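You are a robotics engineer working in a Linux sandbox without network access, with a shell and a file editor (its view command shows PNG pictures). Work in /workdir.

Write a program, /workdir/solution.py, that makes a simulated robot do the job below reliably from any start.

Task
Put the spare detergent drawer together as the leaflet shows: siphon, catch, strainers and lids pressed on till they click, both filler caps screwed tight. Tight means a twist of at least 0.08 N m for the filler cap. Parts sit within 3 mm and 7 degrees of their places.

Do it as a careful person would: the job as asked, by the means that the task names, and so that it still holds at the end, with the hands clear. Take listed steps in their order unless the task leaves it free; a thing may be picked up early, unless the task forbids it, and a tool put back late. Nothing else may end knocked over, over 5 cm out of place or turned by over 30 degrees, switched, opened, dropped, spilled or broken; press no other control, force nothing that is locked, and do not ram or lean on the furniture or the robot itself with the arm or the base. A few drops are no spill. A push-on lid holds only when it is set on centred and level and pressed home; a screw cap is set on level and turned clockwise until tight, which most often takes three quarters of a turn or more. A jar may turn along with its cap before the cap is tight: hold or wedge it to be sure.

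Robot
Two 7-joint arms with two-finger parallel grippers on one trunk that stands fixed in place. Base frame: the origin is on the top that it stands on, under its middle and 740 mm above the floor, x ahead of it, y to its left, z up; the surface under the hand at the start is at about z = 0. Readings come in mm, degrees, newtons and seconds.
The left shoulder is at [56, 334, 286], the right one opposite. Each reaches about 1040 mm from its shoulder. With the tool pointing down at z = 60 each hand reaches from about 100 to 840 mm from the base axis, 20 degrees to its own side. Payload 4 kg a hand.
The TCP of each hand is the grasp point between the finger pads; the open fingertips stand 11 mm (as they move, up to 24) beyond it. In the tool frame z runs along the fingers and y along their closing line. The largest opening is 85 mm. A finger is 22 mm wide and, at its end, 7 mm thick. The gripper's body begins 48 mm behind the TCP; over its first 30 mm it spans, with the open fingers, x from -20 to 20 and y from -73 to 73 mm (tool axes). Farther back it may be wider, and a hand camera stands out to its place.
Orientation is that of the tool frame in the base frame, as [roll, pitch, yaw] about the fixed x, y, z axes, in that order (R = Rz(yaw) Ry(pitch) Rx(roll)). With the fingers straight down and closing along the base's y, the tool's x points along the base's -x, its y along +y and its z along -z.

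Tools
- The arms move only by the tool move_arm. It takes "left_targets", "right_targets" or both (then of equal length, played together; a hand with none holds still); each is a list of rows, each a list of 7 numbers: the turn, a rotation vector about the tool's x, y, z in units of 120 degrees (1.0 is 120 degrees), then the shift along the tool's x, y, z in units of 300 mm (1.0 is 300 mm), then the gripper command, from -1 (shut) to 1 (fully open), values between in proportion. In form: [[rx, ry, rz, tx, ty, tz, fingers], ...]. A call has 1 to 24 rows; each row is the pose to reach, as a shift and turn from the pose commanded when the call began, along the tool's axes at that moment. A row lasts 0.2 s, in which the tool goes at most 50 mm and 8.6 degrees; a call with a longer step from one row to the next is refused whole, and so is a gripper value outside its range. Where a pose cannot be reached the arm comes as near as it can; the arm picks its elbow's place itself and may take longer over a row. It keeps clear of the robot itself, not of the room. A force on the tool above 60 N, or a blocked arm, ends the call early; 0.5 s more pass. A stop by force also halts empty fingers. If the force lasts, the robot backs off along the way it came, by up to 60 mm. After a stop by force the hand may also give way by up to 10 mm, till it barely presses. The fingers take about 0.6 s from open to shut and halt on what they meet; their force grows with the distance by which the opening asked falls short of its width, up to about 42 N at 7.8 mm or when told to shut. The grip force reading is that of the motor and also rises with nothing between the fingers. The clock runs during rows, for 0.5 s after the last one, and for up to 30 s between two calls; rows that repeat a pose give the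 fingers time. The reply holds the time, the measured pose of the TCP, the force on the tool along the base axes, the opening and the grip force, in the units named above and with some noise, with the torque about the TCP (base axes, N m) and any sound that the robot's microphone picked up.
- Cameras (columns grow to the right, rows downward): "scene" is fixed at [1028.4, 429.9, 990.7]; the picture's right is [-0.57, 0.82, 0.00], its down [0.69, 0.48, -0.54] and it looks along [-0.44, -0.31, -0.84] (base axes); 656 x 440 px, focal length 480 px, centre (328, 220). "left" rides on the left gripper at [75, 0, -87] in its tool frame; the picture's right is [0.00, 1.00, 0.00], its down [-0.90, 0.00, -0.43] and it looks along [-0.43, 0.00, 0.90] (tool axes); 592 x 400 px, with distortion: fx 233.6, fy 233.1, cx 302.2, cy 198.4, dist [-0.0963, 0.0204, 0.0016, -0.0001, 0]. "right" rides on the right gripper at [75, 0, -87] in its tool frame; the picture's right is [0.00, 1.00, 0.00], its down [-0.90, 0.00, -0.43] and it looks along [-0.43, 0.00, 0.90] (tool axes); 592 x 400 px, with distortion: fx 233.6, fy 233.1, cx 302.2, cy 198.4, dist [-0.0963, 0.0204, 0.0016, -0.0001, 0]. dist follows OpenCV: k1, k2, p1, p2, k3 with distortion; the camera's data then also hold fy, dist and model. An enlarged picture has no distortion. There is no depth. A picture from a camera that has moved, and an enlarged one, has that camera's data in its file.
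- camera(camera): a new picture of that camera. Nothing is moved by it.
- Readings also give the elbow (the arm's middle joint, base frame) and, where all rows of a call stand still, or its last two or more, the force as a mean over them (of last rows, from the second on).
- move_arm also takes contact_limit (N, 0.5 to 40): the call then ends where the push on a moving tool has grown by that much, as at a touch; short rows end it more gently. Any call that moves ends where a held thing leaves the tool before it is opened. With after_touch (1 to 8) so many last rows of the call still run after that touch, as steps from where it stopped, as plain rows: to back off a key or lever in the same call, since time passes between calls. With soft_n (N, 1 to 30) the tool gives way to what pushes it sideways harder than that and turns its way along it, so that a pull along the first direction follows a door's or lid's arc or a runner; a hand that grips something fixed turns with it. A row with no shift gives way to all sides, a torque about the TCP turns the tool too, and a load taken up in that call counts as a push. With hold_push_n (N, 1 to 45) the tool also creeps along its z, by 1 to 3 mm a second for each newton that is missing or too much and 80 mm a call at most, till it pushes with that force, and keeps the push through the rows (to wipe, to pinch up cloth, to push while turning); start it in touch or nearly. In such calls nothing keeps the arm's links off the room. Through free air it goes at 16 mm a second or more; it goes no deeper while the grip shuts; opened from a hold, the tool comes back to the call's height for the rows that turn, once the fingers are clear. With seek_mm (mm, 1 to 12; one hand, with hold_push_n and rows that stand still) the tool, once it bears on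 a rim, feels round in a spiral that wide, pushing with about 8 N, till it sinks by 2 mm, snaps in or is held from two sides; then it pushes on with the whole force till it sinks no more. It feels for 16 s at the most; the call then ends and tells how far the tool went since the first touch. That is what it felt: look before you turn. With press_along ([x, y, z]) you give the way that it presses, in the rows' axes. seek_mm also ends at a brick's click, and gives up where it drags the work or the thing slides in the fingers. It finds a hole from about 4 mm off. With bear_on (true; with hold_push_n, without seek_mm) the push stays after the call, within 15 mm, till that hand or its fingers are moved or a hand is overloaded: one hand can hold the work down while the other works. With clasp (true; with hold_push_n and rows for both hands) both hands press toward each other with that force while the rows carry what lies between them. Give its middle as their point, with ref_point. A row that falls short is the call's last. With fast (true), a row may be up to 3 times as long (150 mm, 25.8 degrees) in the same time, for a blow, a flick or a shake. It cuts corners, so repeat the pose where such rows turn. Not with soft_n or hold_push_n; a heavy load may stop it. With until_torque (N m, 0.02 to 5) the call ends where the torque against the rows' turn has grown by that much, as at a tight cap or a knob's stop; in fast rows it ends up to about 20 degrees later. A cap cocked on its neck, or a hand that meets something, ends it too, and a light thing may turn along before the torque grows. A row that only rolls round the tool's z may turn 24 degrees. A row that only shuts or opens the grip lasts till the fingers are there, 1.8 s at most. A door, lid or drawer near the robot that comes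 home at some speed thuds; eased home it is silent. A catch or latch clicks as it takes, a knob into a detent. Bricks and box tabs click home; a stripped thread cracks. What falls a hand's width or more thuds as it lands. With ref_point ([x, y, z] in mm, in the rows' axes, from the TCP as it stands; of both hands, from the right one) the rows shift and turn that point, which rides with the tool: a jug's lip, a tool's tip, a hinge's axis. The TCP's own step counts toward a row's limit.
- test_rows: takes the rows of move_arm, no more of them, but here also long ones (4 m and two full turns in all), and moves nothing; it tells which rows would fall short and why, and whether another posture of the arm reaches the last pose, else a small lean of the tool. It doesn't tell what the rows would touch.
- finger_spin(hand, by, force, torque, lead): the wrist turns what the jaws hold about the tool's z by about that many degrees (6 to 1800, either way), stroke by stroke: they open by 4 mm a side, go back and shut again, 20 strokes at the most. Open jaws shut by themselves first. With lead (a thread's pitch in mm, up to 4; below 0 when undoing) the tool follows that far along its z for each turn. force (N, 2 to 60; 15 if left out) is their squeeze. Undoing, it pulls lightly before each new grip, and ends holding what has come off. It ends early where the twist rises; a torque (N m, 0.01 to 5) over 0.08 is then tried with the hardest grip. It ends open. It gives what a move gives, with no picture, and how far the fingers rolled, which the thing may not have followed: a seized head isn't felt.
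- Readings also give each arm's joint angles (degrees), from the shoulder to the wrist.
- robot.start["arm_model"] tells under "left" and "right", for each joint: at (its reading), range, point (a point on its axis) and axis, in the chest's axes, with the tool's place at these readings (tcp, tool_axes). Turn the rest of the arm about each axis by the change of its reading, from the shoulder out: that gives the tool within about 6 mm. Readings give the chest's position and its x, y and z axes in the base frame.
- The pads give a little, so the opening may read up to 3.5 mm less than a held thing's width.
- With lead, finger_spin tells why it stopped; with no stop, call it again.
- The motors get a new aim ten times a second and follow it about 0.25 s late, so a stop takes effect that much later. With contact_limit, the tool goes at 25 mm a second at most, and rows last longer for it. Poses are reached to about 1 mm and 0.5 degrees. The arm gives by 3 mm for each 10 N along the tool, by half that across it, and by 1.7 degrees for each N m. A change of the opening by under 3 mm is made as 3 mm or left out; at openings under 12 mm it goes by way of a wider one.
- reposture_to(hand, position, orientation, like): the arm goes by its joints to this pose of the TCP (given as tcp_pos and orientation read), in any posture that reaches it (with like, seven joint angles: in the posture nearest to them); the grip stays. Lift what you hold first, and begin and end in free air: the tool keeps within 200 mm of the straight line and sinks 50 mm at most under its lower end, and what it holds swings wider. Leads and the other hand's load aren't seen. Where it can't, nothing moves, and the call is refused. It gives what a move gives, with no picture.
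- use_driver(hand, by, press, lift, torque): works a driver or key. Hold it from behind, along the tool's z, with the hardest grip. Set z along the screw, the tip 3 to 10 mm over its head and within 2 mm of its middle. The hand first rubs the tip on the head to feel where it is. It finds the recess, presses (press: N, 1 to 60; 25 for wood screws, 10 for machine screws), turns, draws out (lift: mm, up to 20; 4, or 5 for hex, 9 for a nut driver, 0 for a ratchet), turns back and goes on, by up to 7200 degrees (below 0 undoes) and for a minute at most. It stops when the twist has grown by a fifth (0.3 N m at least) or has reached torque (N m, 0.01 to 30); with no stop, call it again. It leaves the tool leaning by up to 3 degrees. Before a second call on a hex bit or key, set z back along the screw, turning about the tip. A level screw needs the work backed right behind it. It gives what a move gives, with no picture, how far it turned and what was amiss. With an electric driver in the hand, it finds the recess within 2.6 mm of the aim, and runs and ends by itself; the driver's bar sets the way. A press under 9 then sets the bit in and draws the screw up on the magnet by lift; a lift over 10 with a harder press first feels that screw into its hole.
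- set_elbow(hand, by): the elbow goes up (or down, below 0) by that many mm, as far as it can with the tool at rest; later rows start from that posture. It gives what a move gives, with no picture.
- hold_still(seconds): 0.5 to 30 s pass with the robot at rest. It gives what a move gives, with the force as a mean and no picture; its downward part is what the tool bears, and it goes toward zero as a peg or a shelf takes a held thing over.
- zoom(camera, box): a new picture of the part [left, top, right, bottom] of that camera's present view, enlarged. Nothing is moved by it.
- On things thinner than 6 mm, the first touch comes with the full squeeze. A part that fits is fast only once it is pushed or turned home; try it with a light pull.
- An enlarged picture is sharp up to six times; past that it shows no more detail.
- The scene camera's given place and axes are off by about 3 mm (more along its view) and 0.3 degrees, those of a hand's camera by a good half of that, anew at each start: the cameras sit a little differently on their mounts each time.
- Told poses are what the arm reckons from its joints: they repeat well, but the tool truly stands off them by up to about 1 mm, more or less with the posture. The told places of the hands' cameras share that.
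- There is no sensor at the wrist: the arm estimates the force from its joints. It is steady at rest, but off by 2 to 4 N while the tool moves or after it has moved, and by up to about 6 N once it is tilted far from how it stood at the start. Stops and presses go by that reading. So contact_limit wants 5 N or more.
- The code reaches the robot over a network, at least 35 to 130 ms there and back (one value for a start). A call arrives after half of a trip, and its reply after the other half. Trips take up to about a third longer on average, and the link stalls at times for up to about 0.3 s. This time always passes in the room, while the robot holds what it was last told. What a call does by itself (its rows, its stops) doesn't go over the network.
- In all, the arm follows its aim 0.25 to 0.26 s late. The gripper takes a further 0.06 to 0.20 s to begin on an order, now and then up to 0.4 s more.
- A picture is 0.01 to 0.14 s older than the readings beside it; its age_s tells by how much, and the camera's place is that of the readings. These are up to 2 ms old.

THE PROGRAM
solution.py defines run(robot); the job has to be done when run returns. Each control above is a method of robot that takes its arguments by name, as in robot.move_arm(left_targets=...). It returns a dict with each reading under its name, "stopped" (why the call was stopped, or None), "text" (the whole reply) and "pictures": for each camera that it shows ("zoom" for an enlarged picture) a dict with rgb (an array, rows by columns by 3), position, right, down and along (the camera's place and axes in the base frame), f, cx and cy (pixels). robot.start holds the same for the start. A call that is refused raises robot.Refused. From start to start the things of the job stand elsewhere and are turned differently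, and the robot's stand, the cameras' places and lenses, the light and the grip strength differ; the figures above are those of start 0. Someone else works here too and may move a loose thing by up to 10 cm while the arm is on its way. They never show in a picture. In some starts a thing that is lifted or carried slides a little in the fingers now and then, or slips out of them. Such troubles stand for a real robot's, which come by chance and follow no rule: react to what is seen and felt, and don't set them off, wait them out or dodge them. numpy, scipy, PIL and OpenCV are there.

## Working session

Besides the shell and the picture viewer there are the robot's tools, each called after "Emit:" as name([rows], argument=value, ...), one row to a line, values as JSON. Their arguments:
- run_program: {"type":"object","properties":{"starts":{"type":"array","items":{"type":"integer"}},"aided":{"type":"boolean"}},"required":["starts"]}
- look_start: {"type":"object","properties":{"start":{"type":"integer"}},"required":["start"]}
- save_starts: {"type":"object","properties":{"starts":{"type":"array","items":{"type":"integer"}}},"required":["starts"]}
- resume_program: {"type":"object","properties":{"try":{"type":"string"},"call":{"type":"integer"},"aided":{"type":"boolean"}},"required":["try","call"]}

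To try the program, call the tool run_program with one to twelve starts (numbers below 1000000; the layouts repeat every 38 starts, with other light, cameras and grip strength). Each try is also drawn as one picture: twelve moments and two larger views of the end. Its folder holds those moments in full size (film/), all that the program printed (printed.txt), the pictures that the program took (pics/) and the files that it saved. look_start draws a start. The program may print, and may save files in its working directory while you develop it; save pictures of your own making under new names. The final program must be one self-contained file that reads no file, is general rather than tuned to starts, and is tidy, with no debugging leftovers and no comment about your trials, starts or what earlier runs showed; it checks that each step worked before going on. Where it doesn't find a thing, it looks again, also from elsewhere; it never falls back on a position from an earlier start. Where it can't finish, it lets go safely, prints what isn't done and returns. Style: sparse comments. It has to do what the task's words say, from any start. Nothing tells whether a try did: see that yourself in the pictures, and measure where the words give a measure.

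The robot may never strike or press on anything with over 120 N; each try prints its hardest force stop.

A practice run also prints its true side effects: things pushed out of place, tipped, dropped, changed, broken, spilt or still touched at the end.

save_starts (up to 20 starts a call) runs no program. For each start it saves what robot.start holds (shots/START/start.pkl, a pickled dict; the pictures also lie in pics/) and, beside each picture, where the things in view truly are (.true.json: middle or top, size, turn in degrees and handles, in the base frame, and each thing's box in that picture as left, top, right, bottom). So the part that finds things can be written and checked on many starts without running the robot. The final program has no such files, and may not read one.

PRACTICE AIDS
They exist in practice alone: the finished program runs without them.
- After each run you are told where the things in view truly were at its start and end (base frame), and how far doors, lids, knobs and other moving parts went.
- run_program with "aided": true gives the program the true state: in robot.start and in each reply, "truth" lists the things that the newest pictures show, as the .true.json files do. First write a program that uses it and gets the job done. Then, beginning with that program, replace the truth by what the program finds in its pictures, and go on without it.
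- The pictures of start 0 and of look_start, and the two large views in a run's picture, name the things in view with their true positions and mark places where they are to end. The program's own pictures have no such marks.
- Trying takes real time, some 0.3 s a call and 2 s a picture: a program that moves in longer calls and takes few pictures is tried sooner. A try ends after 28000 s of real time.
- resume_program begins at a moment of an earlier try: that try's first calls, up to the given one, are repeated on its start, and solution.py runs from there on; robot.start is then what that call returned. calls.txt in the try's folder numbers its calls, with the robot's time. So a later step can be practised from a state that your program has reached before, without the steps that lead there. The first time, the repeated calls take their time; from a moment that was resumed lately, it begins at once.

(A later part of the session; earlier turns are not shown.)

```bash
cd /workdir && cp -r src /tmp/src_047 && cat dev/sub.py && cat dev/spy.py && grep -n "def twisted" -A8 src/a_geometry.py && grep -n "def follow" -A22 src/d_arm.py && ls runs/046_start457 | head -30 && sed -n 168,180p runs/045_start457/calls.txt | cut -c1-220
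```

```text
def sub(p,*pairs):
    s=open(p).read()
    for a,b in zip(pairs[::2],pairs[1::2]):
        assert a in s,(p,a); s=s.replace(a,b)
    open(p,'w').write(s)
def between(p,a,b,new):
    s=open(p).read(); i=s.index(a); j=s.index(b,i) if b else len(s); open(p,'w').write(s[:i]+new+s[j:])
import time,pickle,os,traceback,sys,base64
np.set_printoptions(precision=1,suppress=True,linewidth=200)
_LOG=open('log.txt','w'); _N=[0]; _T=[0.]; _TRUTH={}; _CALLS=[0]; _VERB=[0]
def log(*a): print(f'{_T[0]:6.1f}',*a,file=_LOG,flush=True)
def _draw(view,items,others=()):
    im=(255*(np.clip(view.rgb,0,255)/255)**.7).astype(np.uint8)[:,:,::-1].copy()
    for shape,T in items:
        at,al,out,ln,rim=shape.edges_from(apply(inverse(T),view.eye)); at=apply(T,at)
        if not len(at): continue
        s=view.sees(at,others); px=view.project(at[s])
        for (u,v),r in zip(px,rim[s]): cv2.circle(im,(int(u*16),int(v*16)),12,(0,0,255) if r else (0,255,255),-1,cv2.LINE_AA,4)
    return im
_fit=fit
def fit(shape,start,views,prior,tint=None,others=(),*a,**k):
    F=_fit(shape,start,views,prior,tint,others,*a,**k)
    fr=sys._getframe(1); th=fr.f_locals.get('thing'); up=fr.f_back if fr.f_code.co_name=='measure' else fr
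    while up.f_code.co_name.startswith('<'): up=up.f_back
    who=up.f_code.co_name
    if who in _QUIET: return F
    _N[0]+=1; d=apply(F.T,shape.middle)-apply(start,shape.middle)
    log(f'   fit{_N[0]} {who} {th.name[:14] if th else ""} s={F.score:.2f} n={F.seen:.2f} d={d} r={Rotation.from_matrix(F.T[:3,:3]@start[:3,:3].T).as_rotvec(degrees=True)}'.replace('  ',' ').replace('[ ','['))
    cv2.imwrite(f'fit{_N[0]:03d}.jpg',np.hstack([_draw(v,[(shape,F.T)],others)[:399] for v in views[:2]]))
    return F
_QUIET=("identify","calibrate","locate","reconsider","remeasure")
_ident=Sight.identify
def identify(self,thing,views,start,*a,**k):
    F=_ident(self,thing,views,start,*a,**k)
    if sys._getframe(1).f_code.co_name=='take':
        _N[0]+=1; log(f'   fit{_N[0]} low s={F.score:.2f} w={F.worth:.2f} d={apply(F.T,thing.shape.middle)-thing.middle}'); cv2.imwrite(f'fit{_N[0]:03d}.jpg',_draw(views[0],[(thing.shape,F.T)]))
    return F
Sight.identify=identify
_scan=Sight.scan
def scan(self,hand,whole,things,*a):
    old={t:(t.T,t.trust,t.middle) for t in things if t.known}; _scan(self,hand,whole,things,*a)
    log('   scan',hand.name,*[t.name[:11]+(':LOST' if not t.known else f':{t.trust:.2f}' if t not in old else f':{t.trust-old[t][1]:+.2f} d={t.middle-old[t][2]} a={angle_between(old[t][0]@t.kind.symmetries,t.T).min():.0f}') for t in things if t.known or t in old])
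Sight.scan=scan
_KEYS={'stopped','text','time','chest position','chest axes','stops so far','pictures','truth'}
class Spy:
    def __init__(self,robot): self._r=robot; self.start=robot.start; self.Refused=robot.Refused
    def __getattr__(self,name):
        f=getattr(self._r,name)
        def g(**k):
            try: r=f(**k)
            except self.Refused as e: log('  REFUSED',name,str(e)[:200]); raise
            _CALLS[0]+=1; _T[0]=r.get('time',_T[0])
            extra={a:b for a,b in r.items() if a not in _KEYS and not a.startswith(('left','right','stopped'))}
            if name not in('zoom','camera') and (r['stopped'] and 'by as much as was asked' not in r['stopped'] or extra): log(f'  #{_CALLS[0]}',name,str(r['stopped'] or '')[:110].replace('the force on the tool changed by as much as was asked','TOUCH').split('; the comm')[0],extra or '')
            for t in r.get('truth',[]): _TRUTH.setdefault(t['name'],{})[0]=t
            return r
        return g
_init=Job.__init__
def _ji(self,robot): _init(self,Spy(robot))
Job.__init__=_ji
_call=Hand.call
def call(self,tool,aim=None,**k):
    r=_call(self,tool,aim,**k)
    opt={a:b for a,b in k.items() if a in('contact_limit','hold_push_n','seek_mm','until_torque','by','torque','soft_n')}
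    if opt and (self.load or 'hold_push_n' in opt):
        log(f'  #{_CALLS[0]}',*[f'{a[:4]}={b}' for a,b in opt.items()],'off',self.load.offset if self.load else self.T[:3,3],'F',self.force,'M',r[self.name+'_moment'],'o',self.opening)
    return r
Hand.call=call
def _all(job): return [job.leaflet]+job.things+list(job.hands)
def dump(job):
    A=_all(job)
    def enc(v):
        return ('@',A.index(v)) if isinstance(v,(Thing,Hand)) else ('B',v.poses,v.half,np.array(v.margin)) if isinstance(v,Boxes) else [enc(x) for x in v] if isinstance(v,list) else v
    skip=('glimpses','seat','entry','play','kind','shape','robot','arm','lens','hands','things','parts','room','fixtures','mast')
    st=[{k:enc(v) for k,v in vars(o).items() if k not in skip} for o in A+[job.room,job]]
    s={k:v for k,v in job.robot.start.items() if k not in('pictures','truth')}
    s['pictures']={c:{k:(v.shape if k=='rgb' else v) for k,v in p.items()} for c,p in job.robot.start['pictures'].items()}
    pickle.dump((st,s,_CALLS[0]),open(f'state{_CALLS[0]:04d}.pkl','wb'))
def restore(robot,blob):
    st,s,_CALLS[0]=pickle.loads(base64.b64decode(blob))
    for p in s['pictures'].values(): p['rgb']=np.zeros(p['rgb'],np.uint8)
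    robot.start=s; job=Job(robot); A=_all(job)
    def dec(v):
        if isinstance(v,tuple) and len(v) and isinstance(v[0],str): return A[v[1]] if v[0]=='@' else Boxes(*v[1:]) if v[0]=='B' else v
        return [dec(x) for x in v] if isinstance(v,list) else v
    for o,d in zip(A+[job.room,job],st): vars(o).update({k:dec(v) for k,v in d.items() if k not in('seat','entry','play')})
    return job
def _wrap(name,save):
    f=getattr(Job,name)
    def g(self,*a,**k):
        if save: dump(self)
        log(f'#{_CALLS[0]}',name,*[x.name for x in a if hasattr(x,'name')],*[f'cost {x.cost:.0f} {x.take.hand.name}' for x in a if isinstance(x,Leg)]); return f(self,*a,**k)
    setattr(Job,name,g)
for _n in('is_tight','take','work_free','hand_over','set_down','insert','make_way','slide_drawer','withdraw','press','press_on_top','screw','search','recover','survey','inspect'):
    if hasattr(Job,_n): _wrap(_n,_n not in('make_way','is_tight','press','press_on_top','screw'))
_ti=Trouble.__init__
def _tr(self,*a): log('  TROUBLE',*a); Exception.__init__(self,*a)
Trouble.__init__=_tr
59:def twisted(T, twist, about):
60-    """T shifted by twist[:3] and turned by the rotation vector twist[3:] about a point."""
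61-    R = Rotation.from_rotvec(twist[3:]).as_matrix()
62-    return pose(R @ T[:3, :3], R @ (T[:3, 3] - about) + about + twist[:3])
63-
64-
65-def angle_between(A, B):
66-    trace = np.einsum('...ij,...ij->...', A[..., :3, :3], B[..., :3, :3])
67-    return np.degrees(np.arccos(np.clip((trace - 1) / 2, -1, 1)))
43:    def follow(self, q, T, rounds=4):
44-        """Joint angles near q that reach the poses T, and whether they do."""
45-        q = np.array(np.atleast_2d(q), float)
46-        for k in range(rounds + 1):
47-            points, axes, now = self.forward(q)
48-            swing = Rotation.from_matrix(T[..., :3, :3] @ np.swapaxes(now[:, :3, :3], 1, 2)).as_rotvec()
49-            error = np.c_[(T[..., :3, 3] - now[:, :3, 3]) / 400, swing]
50-            if k < rounds:
51-                J = np.concatenate([np.cross(axes, now[:, None, :3, 3] - points) / 400, axes], 2)
52-                pull = np.linalg.solve(np.swapaxes(J, 1, 2) @ J + 1e-4 * np.eye(6), error[..., None])
53-                q += np.clip(np.degrees((J @ pull)[..., 0]), -20, 20)
54-        return q, np.abs(error).max(1) < 0.003
55-
56-    def postures(self, T, swivel):
57-        """Elbow-up joint angles for tool poses, the elbow swung aside by swivel degrees."""
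58-        reach = T[:, :3, 3] - self.hand * T[:, :3, 2] - self.shoulder
59-        d = np.clip(np.linalg.norm(reach, axis=1), self.upper - self.fore + 1, self.upper + self.fore - 1)
60-        u = unit(reach)
61-        up = unit(Z - u * u[:, 2:])
62-        swivel = np.radians(swivel)[:, None]
63-        side = np.cos(swivel) * up + np.sin(swivel) * np.cross(u, up)
64-        lift = np.arccos((self.upper ** 2 + d * d - self.fore ** 2) / (2 * self.upper * d))[:, None]
65-        bend = np.arccos((d * d - self.upper ** 2 - self.fore ** 2) / (2 * self.upper * self.fore))
calls.txt
film
film.png
fit001.jpg
fit002.jpg
fit003.jpg
fit004.jpg
fit005.jpg
fit006.jpg
fit007.jpg
fit008.jpg
fit009.jpg
fit010.jpg
fit011.jpg
fit012.jpg
fit013.jpg
fit014.jpg
fit015.jpg
fit016.jpg
fit017.jpg
fit018.jpg
fit019.jpg
fit020.jpg
fit021.jpg
fit022.jpg
fit023.jpg
fit024.jpg
fit025.jpg
fit026.jpg
fit027.jpg
168 148.7 s move_arm
169 150.4 s move_arm
170 151.6 s move_arm
171 152.7 s move_arm
172 152.8 s zoom
173 156.4 s reposture_to
174 160.2 s reposture_to
175 163.6 s reposture_to
176 163.7 s zoom
177 165.7 s zoom
178 166.1 s zoom
179 166.4 s zoom
180 167.0 s zoom
```

```bash
cd /workdir && cat > /tmp/p1.py <<'EOF'
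import sys; sys.path.insert(0,'/workdir/dev')
from sub import *
between('src/f_plan.py','    def relays(self, takes, any_way=False):','', '''    def free_spots(self):
        """Three roomy spots on the table that both hands reach."""
        room, part = self.room, self.part
        footprint = Delaunay(np.array(room.table))
        spots = np.array(list(itertools.product(range(120, 640, 20), range(-440, 441, 20), [0])), float)
        spots = spots[footprint.find_simplex(spots[:, :2]) >= 0]
        space = balls(spots[:, None] + 20 * Z, 0).gap(room.obstacles(part), 150.0) - part.shape.reach
        far = np.max([np.linalg.norm(spots - hand.arm.shoulder * (1, 1, 0), axis=1) for hand in room.hands], 0)
        worth = np.minimum(space, 70) - 0.4 * np.maximum(far - 480, 0)
        worth[space <= -0.5 * part.shape.reach] = -np.inf
        for _ in range(3):
            spot = spots[worth.argmax()]
            worth[np.linalg.norm(spots - spot, axis=1) < 110] = -np.inf
            yield spot

    def has_room(self, T):
        return self.part.shape.boxes.at(T).gap(self.room.obstacles(self.part))[0] > 12

    def carry(self, T, most_tilt=61):
        """The best leg that takes the part to a pose."""
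        legs = []
        for take in self.takes:
            give = Offers(self.room, take.hand, self.part, T, take.grasps, most_tilt=most_tilt)
            cost = take.cost + give.cost + self.RELAY
            legs.append(Leg(cost.min(), take, cost.argmin(), give, T))
        return best_leg(legs)

    def relays(self, any_way=False):
        """Legs that set the part down on a free spot from which it is easier to go on."""
        part, kind = self.part, self.part.kind
        lying = min(kind.rests, key=lambda rest: np.abs(rest[2, :3] @ kind.symmetries[:, :3, :3]
                                                        - part.T[2, :3]).sum(1).min())
        rests = [lying] + [rest for rest in kind.rests if rest is not lying and (rest[2, 2] > 0.99 or any_way)]
        for spot, rest in itertools.product(self.free_spots(), rests):
            for yaw in range(0, 360 // kind.turns if rest[2, 2] > 0.99 else 360, 60):
                T = pose(turn(Z, yaw), spot) @ rest
                if self.has_room(T) and (leg := self.carry(T)):
                    onward = self.onward(self.at_rest(T), False)
                    leg.cost += onward.cost if onward else self.DEAD_END
                    yield leg

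    def pouring(self):
        """A leg that ends with a tank tipped over one end, its lip just above a free spot."""
        tipped = pose(turn(X, -125), 28 * Z) @ pose(p=-self.part.shape.high * (0, 1, 1))
        poses = [pose(turn(Z, yaw), spot) @ tipped for spot in self.free_spots() for yaw in range(0, 360, 30)]
        return best_leg(self.carry(T, 86) for T in poses if self.has_room(T))
''')
between('src/f_plan.py','    def next_leg(self, by_table=False):','    def onward(','''    def next_leg(self, by_table=False):
        best = self.onward(self.takes, True)
        least = min(take.cost.min() for take in self.takes)
        if by_table:
            best = best_leg(self.relays(True)) or best
        elif best is None or best.cost > least + self.RELAY + 8:
            best = best_leg([best, *self.relays()])
        if best is None or best.cost > self.DEAD_END:
            best = best_leg([best, *self.relays(True)])
        if best is None:
            raise Trouble(f'there is no way to bring the {self.part.name} to its place')
        return best

''')
sub('src/f_plan.py','''class Planner:
''','''def best_leg(legs):
    return min((leg for leg in legs if leg and np.isfinite(leg.cost)), key=lambda leg: leg.cost, default=None)


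class Planner:
''','''        best = min(legs, key=lambda leg: leg.cost)
        pairs =''','''        best = best_leg(legs)
        pairs =''','''            if cost >= best.cost:''','''            if best and cost >= best.cost:''','''        return best if np.isfinite(best.cost) else None
''','''        return best
''','''        standing = [t for t in self.things if t.known and t not in without and t.base not in self.hands]
''','''        moving = (*self.hands, *(t for t in without if t.content))
        standing = [t for t in self.things if t.known and t not in without and t.base not in moving]
''')
EOF
python3 /tmp/p1.py && grep -n "obstacles" src/*.py | wc -l
```

```text
20
```

```bash
cd /workdir && cat > /tmp/p2.py <<'EOF'
import sys; sys.path.insert(0,'/workdir/dev')
from sub import *
sub('src/f_plan.py','''        moving = (*self.hands, *(t for t in without if t.content))
        standing = [t for t in self.things if t.known and t not in without and t.base not in moving]
''','''        standing = [t for t in self.things if t.known and t not in without and t.base not in self.hands]
''')
sub('src/b_parts.py','self.base = self.local = self.gripped = self.sure = self.last_seen = None','self.base = self.local = self.gripped = self.sure = self.last_seen = self.content = None',
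'''    def put(self, T, base=None):''','''    def encloses(self, point):
        inside = apply(inverse(self.T), point)
        return (self.shape.low < inside).all() and (inside < self.shape.high).all()

    def put(self, T, base=None):''')
between('src/i_job.py','    def bring(self, part):','    def withdraw(self):','''    def persist(self, part, step, done):
        """Repeat a step with a part until something is done, in other ways where it fails."""
        failures = 0
        for count in range(40):
            if done():
                return
            try:
                if not part.known:
                    part.tumbled = True
                    centre, radius = (self.tray.middle, 450) if part.last_seen is None else (part.last_seen, 130)
                    self.search([part], centre * (1, 1, 0), radius + 50 * failures, (200, 330), [])
                step(part, Planner(self.room, part, failures + count // 8))
            except Trouble:
                failures += 1
                if failures > 12:
                    raise
                self.recover(part)
        raise Trouble(f'the {part.name} does not get to its place')

    def bring(self, part):
        self.persist(part, self.advance, lambda: part.fast)

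    def advance(self, part, planner):
        """The next step on a part's way to its place."""
        held = part.base in self.hands
        if not held and not planner.can_seat():
            return self.slide_drawer()
        if not feasible(planner.takes):
            tanks = [t for t in self.parts if t.kind.is_vessel and t.known and t is not part]
            tank = next((tank for tank in tanks if tank.encloses(part.middle)), None)
            return self.empty(tank, part) if tank else self.work_free(part, planner)
        leg = planner.next_leg(held and part.mishaps > 1)
        if not held:
            self.take(part, leg)
        elif leg.meeting:
            self.hand_over(part, leg.meeting)
        elif leg.target is not None:
            self.set_down(part, leg)
        else:
            self.insert(part, leg.give)

    def empty(self, tank, part):
        """Pour out a part that has fallen into a tank, and put the tank back."""
        seated, stood, riders = tank.fast, tank.T, [t for t in self.things if t.base is tank]

        def put_back(tank, planner):
            self.set_down(tank, planner.carry(stood) or planner.next_leg(by_table=True))

        part.forget()
        tank.fast, tank.content = False, part
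        self.things[:] = [t for t in self.things if t not in riders]
        self.persist(tank, self.pour, lambda: tank.content is None)
        if seated:
            self.bring(tank)
        else:
            self.persist(tank, put_back, lambda: tank.base is None)
        self.things += riders

    def pour(self, tank, planner):
        leg, hand = planner.pouring(), tank.base
        if leg is None:
            raise Trouble(f'the {tank.name} cannot be emptied')
        if hand not in self.hands:
            return self.take(tank, leg)
        lip = apply(leg.target, tank.shape.high * (0, 1, 1))

        def tool(less, height=0.0):
            tipped = twisted(leg.target, np.r_[height * Z, np.radians(less) * leg.target[:3, 0]], lip)
            return tipped @ leg.give.turn[0] @ inverse(tank.local)

        self.travel(hand, tool(50, TRAVEL), leg.give.q[0], tool(0))
        for less in (50, 25, 0):
            hand.approach(tool(less))
        hand.feel(tool(0), stay=10)
        hand.move(tool(0, 30), 3)
        tank.content.last_seen, tank.content = lip, None
        self.rise(hand)

''')
sub('src/b_parts.py','''        self.zones = zones

''','''        self.zones, self.is_vessel = zones, is_vessel

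''','coloured=None, mouth=None, waist=None):','coloured=None, mouth=None, waist=None,\n                 is_vessel=False):','(-Z, -X, Z), zones, mouth=mouth)','(-Z, -X, Z), zones, mouth=mouth, is_vessel=True)')
sub('dev/spy.py',"'is_tight','take',","'is_tight','take','pour','empty',")
EOF
python3 /tmp/p2.py && ls runs/046_start457/*.pkl && grep -n "#17[0-9]" runs/046_start457/log.txt | head; printf "CALL=174; HAND=1; _MAXT=700\n" > /tmp/x.py; python3 dev/build.py dev/spy.py dev/e20.py dev/e19.py /tmp/x.py runs/046_start457/state0172.pkl
```

```text
runs/046_start457/state0000.pkl
runs/046_start457/state0011.pkl
runs/046_start457/state0057.pkl
runs/046_start457/state0079.pkl
runs/046_start457/state0094.pkl
runs/046_start457/state0111.pkl
runs/046_start457/state0125.pkl
runs/046_start457/state0137.pkl
runs/046_start457/state0160.pkl
runs/046_start457/state0172.pkl
runs/046_start457/state0185.pkl
runs/046_start457/state0206.pkl
runs/046_start457/state0222.pkl
runs/046_start457/state0239.pkl
runs/046_start457/state0254.pkl
runs/046_start457/state0271.pkl
runs/046_start457/state0284.pkl
runs/046_start457/state0298.pkl
runs/046_start457/state0325.pkl
runs/046_start457/state0342.pkl
runs/046_start457/state0354.pkl
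runs/046_start457/state0424.pkl
runs/046_start457/state0426.pkl
runs/046_start457/state0456.pkl
runs/046_start457/truth.pkl
69: 155.9 #172 hand_over siphon cap
70: 155.9 #172 make_way left
```

Emit:
resume_program(try="045_start457", call=175, aided=true)

```text
start 457: the program ran to its end; ended at 665 s after 360 calls; force stops 0; side effects: none; picture: runs/048_start457/film.png
truly, at the start (base frame, mm): detergent drawer tray middle [331.0, -46.0, 23.0], turned -149.0 degrees; powder flap middle [137.0, 72.0, 32.0], turned 83.0 degrees; drawer front middle [494.0, -346.0, 37.0], turned -96.0 degrees; detergent tank middle [260.0, 309.0, 30.0], turned 81.0 degrees; softener tank middle [355.0, -248.0, 30.0], turned -80.0 degrees; siphon cap middle [314.0, -552.0, 11.0], turned -60.0 degrees; release catch middle [322.0, 210.0, 9.0], turned -87.0 degrees; strainer middle [573.0, 206.0, 9.0], turned -140.0 degrees; detergent tank lid middle [326.0, 137.0, 11.0], turned -92.0 degrees; filler cap middle [101.0, 195.0, 8.0], turned 105.0 degrees; strainer middle [155.0, -379.0, 9.0], turned 7.0 degrees; softener tank lid middle [283.0, -385.0, 11.0], turned -95.0 degrees; filler cap middle [405.0, -459.0, 8.0], turned -115.0 degrees; leaflet middle [651.0, -56.0, 133.0], turned -92.0 degrees; catch block middle [428.0, 230.0, 9.0], turned -90.0 degrees; dish brush middle [648.0, 430.0, 20.0], turned -82.0 degrees
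truly, at the end (base frame, mm): detergent drawer tray middle [330.0, -46.0, 23.0], turned -149.0 degrees; powder flap middle [330.0, -44.0, 36.0], turned 31.0 degrees; drawer front middle [494.0, -346.0, 37.0], turned -96.0 degrees; detergent tank middle [260.0, 309.0, 30.0], turned 81.0 degrees; softener tank middle [353.0, -247.0, 30.0], turned -79.0 degrees; siphon cap middle [323.0, -143.0, 36.0], turned -13.0 degrees; release catch middle [380.0, -129.0, 45.0], turned -149.0 degrees; strainer middle [573.0, 206.0, 9.0], turned -140.0 degrees; detergent tank lid middle [326.0, 137.0, 11.0], turned -92.0 degrees; filler cap middle [101.0, 195.0, 8.0], turned 105.0 degrees; strainer middle [155.0, -379.0, 9.0], turned 7.0 degrees; softener tank lid middle [283.0, -385.0, 11.0], turned -95.0 degrees; filler cap middle [405.0, -459.0, 8.0], turned -115.0 degrees; leaflet middle [651.0, -56.0, 133.0], turned -92.0 degrees; catch block middle [428.0, 230.0, 9.0], turned -90.0 degrees
OK siphon cap
```

```bash
cd /workdir && grep -v "fit[0-9]" runs/048_start457/log.txt | cut -c1-170 | head -90
```

```text
 163.6 #174 recover siphon cap
 163.6 #174 search
 163.6 #174 make_way right
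 171.2    scan left
 171.2 #190 make_way right
 184.9    scan left
 191.7    scan left
 200.5    scan left siphon cap:0.25
 205.1    scan left
 210.0    scan left
 213.3    scan right
 220.3    scan right
 230.2    scan left siphon cap:0.20
 230.2 #241 make_way left
 238.0    scan right siphon cap:+0.04 d=[ 142.8 -132.5   -3.3] a=75
 248.4    scan right siphon cap:LOST
 253.8    scan left
 264.1    scan right
 269.2    scan right
 277.7    scan right
 284.0    scan right
 284.0   TROUBLE not found: siphon cap
 284.0 #274 recover siphon cap
 284.0 #274 search
 286.8    scan right
 293.1    scan right
 299.8    scan left
 303.3    scan left
 303.3 #296 make_way right
 311.3    scan left
 318.1    scan left
 325.2    scan left
 325.2 #320 make_way left
 338.7    scan right
 342.1    scan left
 347.1    scan right siphon cap:0.29
 347.1 #337 make_way right
 361.6    scan left siphon cap:LOST
 361.6 #346 make_way left
 373.3    scan right
 380.0    scan left
 380.0 #356 make_way right
 388.9    scan left
 394.2    scan left
 407.2    scan right
 407.2   TROUBLE not found: siphon cap
 407.2 #374 recover siphon cap
 407.2 #374 search
 412.1    scan left
 416.6    scan left
 419.5    scan left
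 423.4    scan right
 428.6    scan left siphon cap:0.25
 435.6    scan left
 439.0    scan right
 446.4    scan right
 454.4    scan right
 461.3    scan left
 463.9    scan right
 472.3    scan left
 476.9    scan right
 487.4    scan right
 492.6    scan right
 498.7    scan left
 498.7   TROUBLE not found: siphon cap
 498.7 #437 recover siphon cap
 498.7 #437 search
 503.1    scan right
 503.1 #439 make_way right
 509.1    scan left
 511.8    scan right siphon cap:0.58
 511.8 #451 empty softener tank siphon cap
 511.8 #451 pour softener tank
 511.8 #451 take softener tank cost 18 right
 511.8 #451 make_way left
 531.5    scan right softener ta:+0.79 d=[ 4.5 -0.   0.1] a=0
 541.8 #466 pour softener tank
 554.1   #469 cont=18 off [  78.1 -253.2   76.3] F [ 0.4 -0.4 -0.8] M [0.04, -0.05, -0.01] o 49.9
 556.7   #470 cont=18 off [  63.3 -227.9  103.5] F [-0.3  1.1 -1.6] M [0.36, 0.03, 0.09] o 49.9
 559.2   #471 cont=18 off [  45.7 -194.9  116.2] F [ 0.1  0.7 -0.2] M [0.21, 0.07, 0.02] o 49.9
 565.7 #474 set_down softener tank cost 14 right
 578.9   #477 cont=18 off [ 27.7 203.4  21.9] F [ 0.7  0.7 -1.5] M [0.14, 0.16, 0.08] o 49.9
 581.7   #478 cont=6 off [ 28.3 203.   -3.2] F [-2.2 -1.  -0.5] M [0.38, 0.0, 0.05] o 49.9
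 584.2 #480 search
 584.2 #480 make_way left
 590.9    scan right siphon cap:0.84
 590.9   LIES siphon cap [217.1  54.5  11. ] tilt 90 TRUE ([216.0, 54.0, 11.0], 90, [-3.0, 24.0])
 590.9 #486 take siphon cap cost 20 right
 605.3    scan right siphon cap:+0.83 d=[ 0.  -0.2 -0. ] a=0
 619.2 #501 hand_over siphon cap
```

View /workdir/runs/048_start457/film.png

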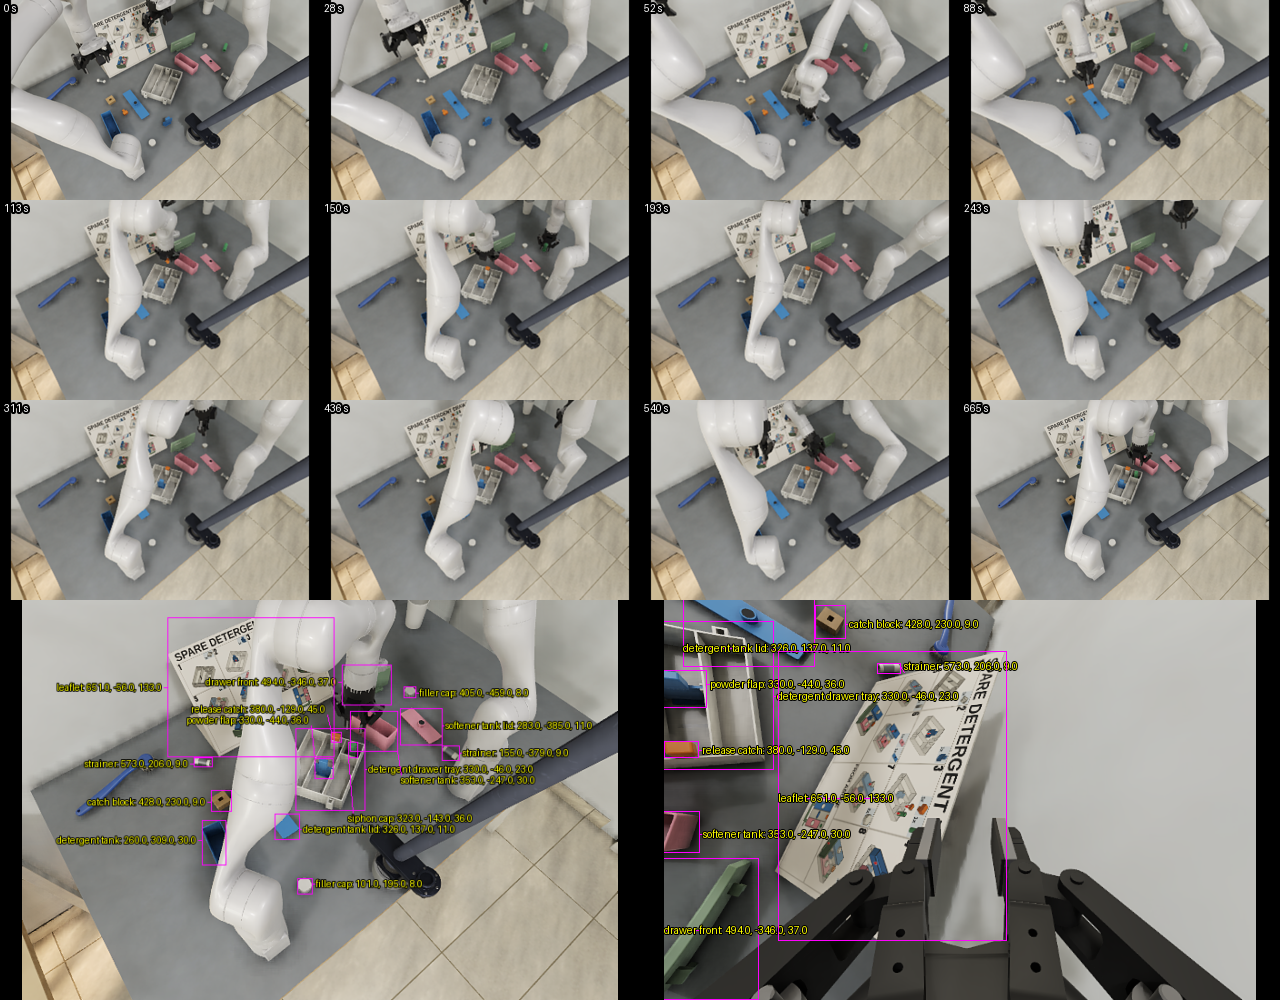

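```bash
cd /workdir && cat dev/replay.py | head -80; cat > /tmp/a.py <<'EOF'
import pickle
A=pickle.load(open('/workdir/runs/048_start457/truth.pkl','rb'))
for n in sorted(A):
    if n>455: break
    t=[t for t in A[n] if t['name']=='siphon cap']
    if t: print(n,{k:v for k,v in t[0].items() if k in('centre','tilt','box','visible','seen')})
print(t[0] if t else '')
EOF
python3 /tmp/a.py | head -60
```

```text
# offline scans on the pictures of a try
exec(open('/workdir/dev/off.py').read())
fit=_fit; Sight.scan=_scan; Sight.identify=_ident
def groups(R,a,b):
    L=[l.split() for l in open(R+'/calls.txt')]; G=[]
    for i,l in enumerate(L):
        if l[3]=='zoom' and a<=int(l[0])<=b:
            if L[i-1][3]!='zoom' or not G: G.append([])
            G[-1].append(int(l[0]))
    return G
def rig(job,R,zs,hand,op=58):
    views=[View(pic(R,n),hand.mount,balance=hand.balance) for n in zs]
    hand.T=views[0].told@inverse(CAMERA)
    for v in views: v.blockers=[(finger_shape(int(op)),hand.T)]
    def look(points=None):
        if points is None: return views[0]
        ok=[v for v in views if v.inside(v.project(points.mean(0)[None]),40).all()] or views[:1]
        return max(ok,key=lambda v:(v.inside(v.project(points),-15).sum(),-np.linalg.norm(v.project(points.mean(0))-v.size/2)/50+v.f/100))
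    hand.look=look
    return views
def which(job,R,n):
    p=pic(R,n); f=p['f']
    return min(job.hands,key=lambda h:abs(f/h.lens['f']-round(f/h.lens['f'],1))+abs(p['cx']-h.lens['cx'])/100)
def tilt_of(T): return np.degrees(np.arccos(np.clip(T[2,2],-1,1)))
def sheet(ims,cols=4,sc=.6):
    ims=[cv2.resize(i,None,fx=sc,fy=sc,interpolation=cv2.INTER_AREA) for i in ims]
    while len(ims)%cols: ims.append(np.zeros_like(ims[0]))
    cv2.imwrite('/tmp/m.png',np.vstack([np.hstack(ims[i:i+cols]) for i in range(0,len(ims),cols)]))
177 {'centre': [336.0, -240.0, 20.0], 'tilt': 78}
178 {'centre': [336.0, -240.0, 20.0], 'tilt': 78}
179 {'centre': [336.0, -240.0, 20.0], 'tilt': 78}
180 {'centre': [336.0, -240.0, 20.0], 'tilt': 78}
181 {'centre': [336.0, -240.0, 20.0], 'tilt': 78}
182 {'centre': [336.0, -240.0, 20.0], 'tilt': 78}
183 {'centre': [336.0, -240.0, 20.0], 'tilt': 78}
184 {'centre': [336.0, -240.0, 20.0], 'tilt': 78}
185 {'centre': [336.0, -240.0, 20.0], 'tilt': 78}
186 {'centre': [336.0, -240.0, 20.0], 'tilt': 78}
187 {'centre': [336.0, -240.0, 20.0], 'tilt': 78}
188 {'centre': [336.0, -240.0, 20.0], 'tilt': 78}
189 {'centre': [336.0, -240.0, 20.0], 'tilt': 78}
190 {'centre': [336.0, -240.0, 20.0], 'tilt': 78}
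193 {'centre': [336.0, -240.0, 20.0], 'tilt': 78}
194 {'centre': [336.0, -240.0, 20.0], 'tilt': 78}
195 {'centre': [336.0, -240.0, 20.0], 'tilt': 78}
196 {'centre': [336.0, -240.0, 20.0], 'tilt': 78}
198 {'centre': [336.0, -240.0, 20.0], 'tilt': 78}
199 {'centre': [336.0, -240.0, 20.0], 'tilt': 78}
200 {'centre': [336.0, -240.0, 20.0], 'tilt': 78}
201 {'centre': [336.0, -240.0, 20.0], 'tilt': 78}
202 {'centre': [336.0, -240.0, 20.0], 'tilt': 78}
203 {'centre': [336.0, -240.0, 20.0], 'tilt': 78}
204 {'centre': [336.0, -240.0, 20.0], 'tilt': 78}
205 {'centre': [336.0, -240.0, 20.0], 'tilt': 78}
206 {'centre': [336.0, -240.0, 20.0], 'tilt': 78}
207 {'centre': [336.0, -240.0, 20.0], 'tilt': 78}
209 {'centre': [336.0, -240.0, 20.0], 'tilt': 78}
210 {'centre': [336.0, -240.0, 20.0], 'tilt': 78}
212 {'centre': [336.0, -240.0, 20.0], 'tilt': 78}
213 {'centre': [336.0, -240.0, 20.0], 'tilt': 78}
214 {'centre': [336.0, -240.0, 20.0], 'tilt': 78}
215 {'centre': [336.0, -240.0, 20.0], 'tilt': 78}
217 {'centre': [336.0, -240.0, 20.0], 'tilt': 78}
219 {'centre': [336.0, -240.0, 20.0], 'tilt': 78}
220 {'centre': [336.0, -240.0, 20.0], 'tilt': 78}
221 {'centre': [336.0, -240.0, 20.0], 'tilt': 78}
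222 {'centre': [336.0, -240.0, 20.0], 'tilt': 78}
223 {'centre': [336.0, -240.0, 20.0], 'tilt': 78}
224 {'centre': [336.0, -240.0, 20.0], 'tilt': 78}
225 {'centre': [336.0, -240.0, 20.0], 'tilt': 78}
227 {'centre': [336.0, -240.0, 20.0], 'tilt': 78}
228 {'centre': [336.0, -240.0, 20.0], 'tilt': 78}
229 {'centre': [336.0, -240.0, 20.0], 'tilt': 78}
230 {'centre': [336.0, -240.0, 20.0], 'tilt': 78}
231 {'centre': [336.0, -240.0, 20.0], 'tilt': 78}
232 {'centre': [336.0, -240.0, 20.0], 'tilt': 78}
233 {'centre': [336.0, -240.0, 20.0], 'tilt': 78}
234 {'centre': [336.0, -240.0, 20.0], 'tilt': 78}
235 {'centre': [336.0, -240.0, 20.0], 'tilt': 78}
236 {'centre': [336.0, -240.0, 20.0], 'tilt': 78}
237 {'centre': [336.0, -240.0, 20.0], 'tilt': 78}
239 {'centre': [336.0, -240.0, 20.0], 'tilt': 78}
240 {'centre': [336.0, -240.0, 20.0], 'tilt': 78}
241 {'centre': [336.0, -240.0, 20.0], 'tilt': 78}
244 {'centre': [336.0, -240.0, 20.0], 'tilt': 78}
245 {'centre': [336.0, -240.0, 20.0], 'tilt': 78}
246 {'centre': [336.0, -240.0, 20.0], 'tilt': 78}
247 {'centre': [336.0, -240.0, 20.0], 'tilt': 78}Exception ignored on flushing sys.stdout:
BrokenPipeError: [Errno 32] Broken pipe
```

```bash
cd /workdir && cat dev/off.py; cat > /tmp/a.py <<'EOF'
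exec(open('/workdir/dev/replay.py').read())
R='/workdir/runs/048_start457'
G=groups(R,176,452); ims=[]
for g in G:
    try: v=View(pic(R,g[0]))
    except Exception as e: continue
    u=v.project(np.array([[336.,-240,20]]))[0]
    im=np.clip(v.rgb,0,255).astype(np.uint8)[:,:,::-1]; im=cv2.copyMakeBorder(im,60,60,60,60,cv2.BORDER_CONSTANT)
    if v.inside(u[None],0)[0]:
        x,y=u.astype(int)+60; c=cv2.resize(im[y-40:y+40,x-40:x+40],(160,160)).copy(); cv2.putText(c,str(g[0]),(2,14),0,.5,(0,255,255),1); ims.append(c)
sheet(ims,8,1)
EOF
python3 /tmp/a.py
```

```text
# offline restore of a saved state: job=state('runs/013_start22/state0070.pkl')
exec(open('/workdir/dev/lib.py').read())
import base64
os.makedirs('/tmp/w',exist_ok=True); os.chdir('/tmp/w'); exec(open('/workdir/dev/spy.py').read()); os.chdir('/workdir')
def dump(job): pass
def log(*a): print(*a)
class FakeRobot:
    class Refused(Exception): pass
def state(path): return restore(FakeRobot(),base64.b64encode(open(path,'rb').read()))
import functools
@functools.cache
def picmap(r):
    calls=[int(l.split()[0]) for l in open(r+'/calls.txt') if 'zoom' in l]
    fs=sorted(glob.glob(r+'/pics/*_zoom.json'),key=lambda f:int(f.split('/')[-1].split('_')[0]))
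    return dict(zip(calls[::-1],fs[::-1]))
def pic(r,n):
    f=picmap(r)[n]; d=json.load(open(f)); d['rgb']=cv2.imread(f[:-4]+'png')[:,:,::-1]; return d
```

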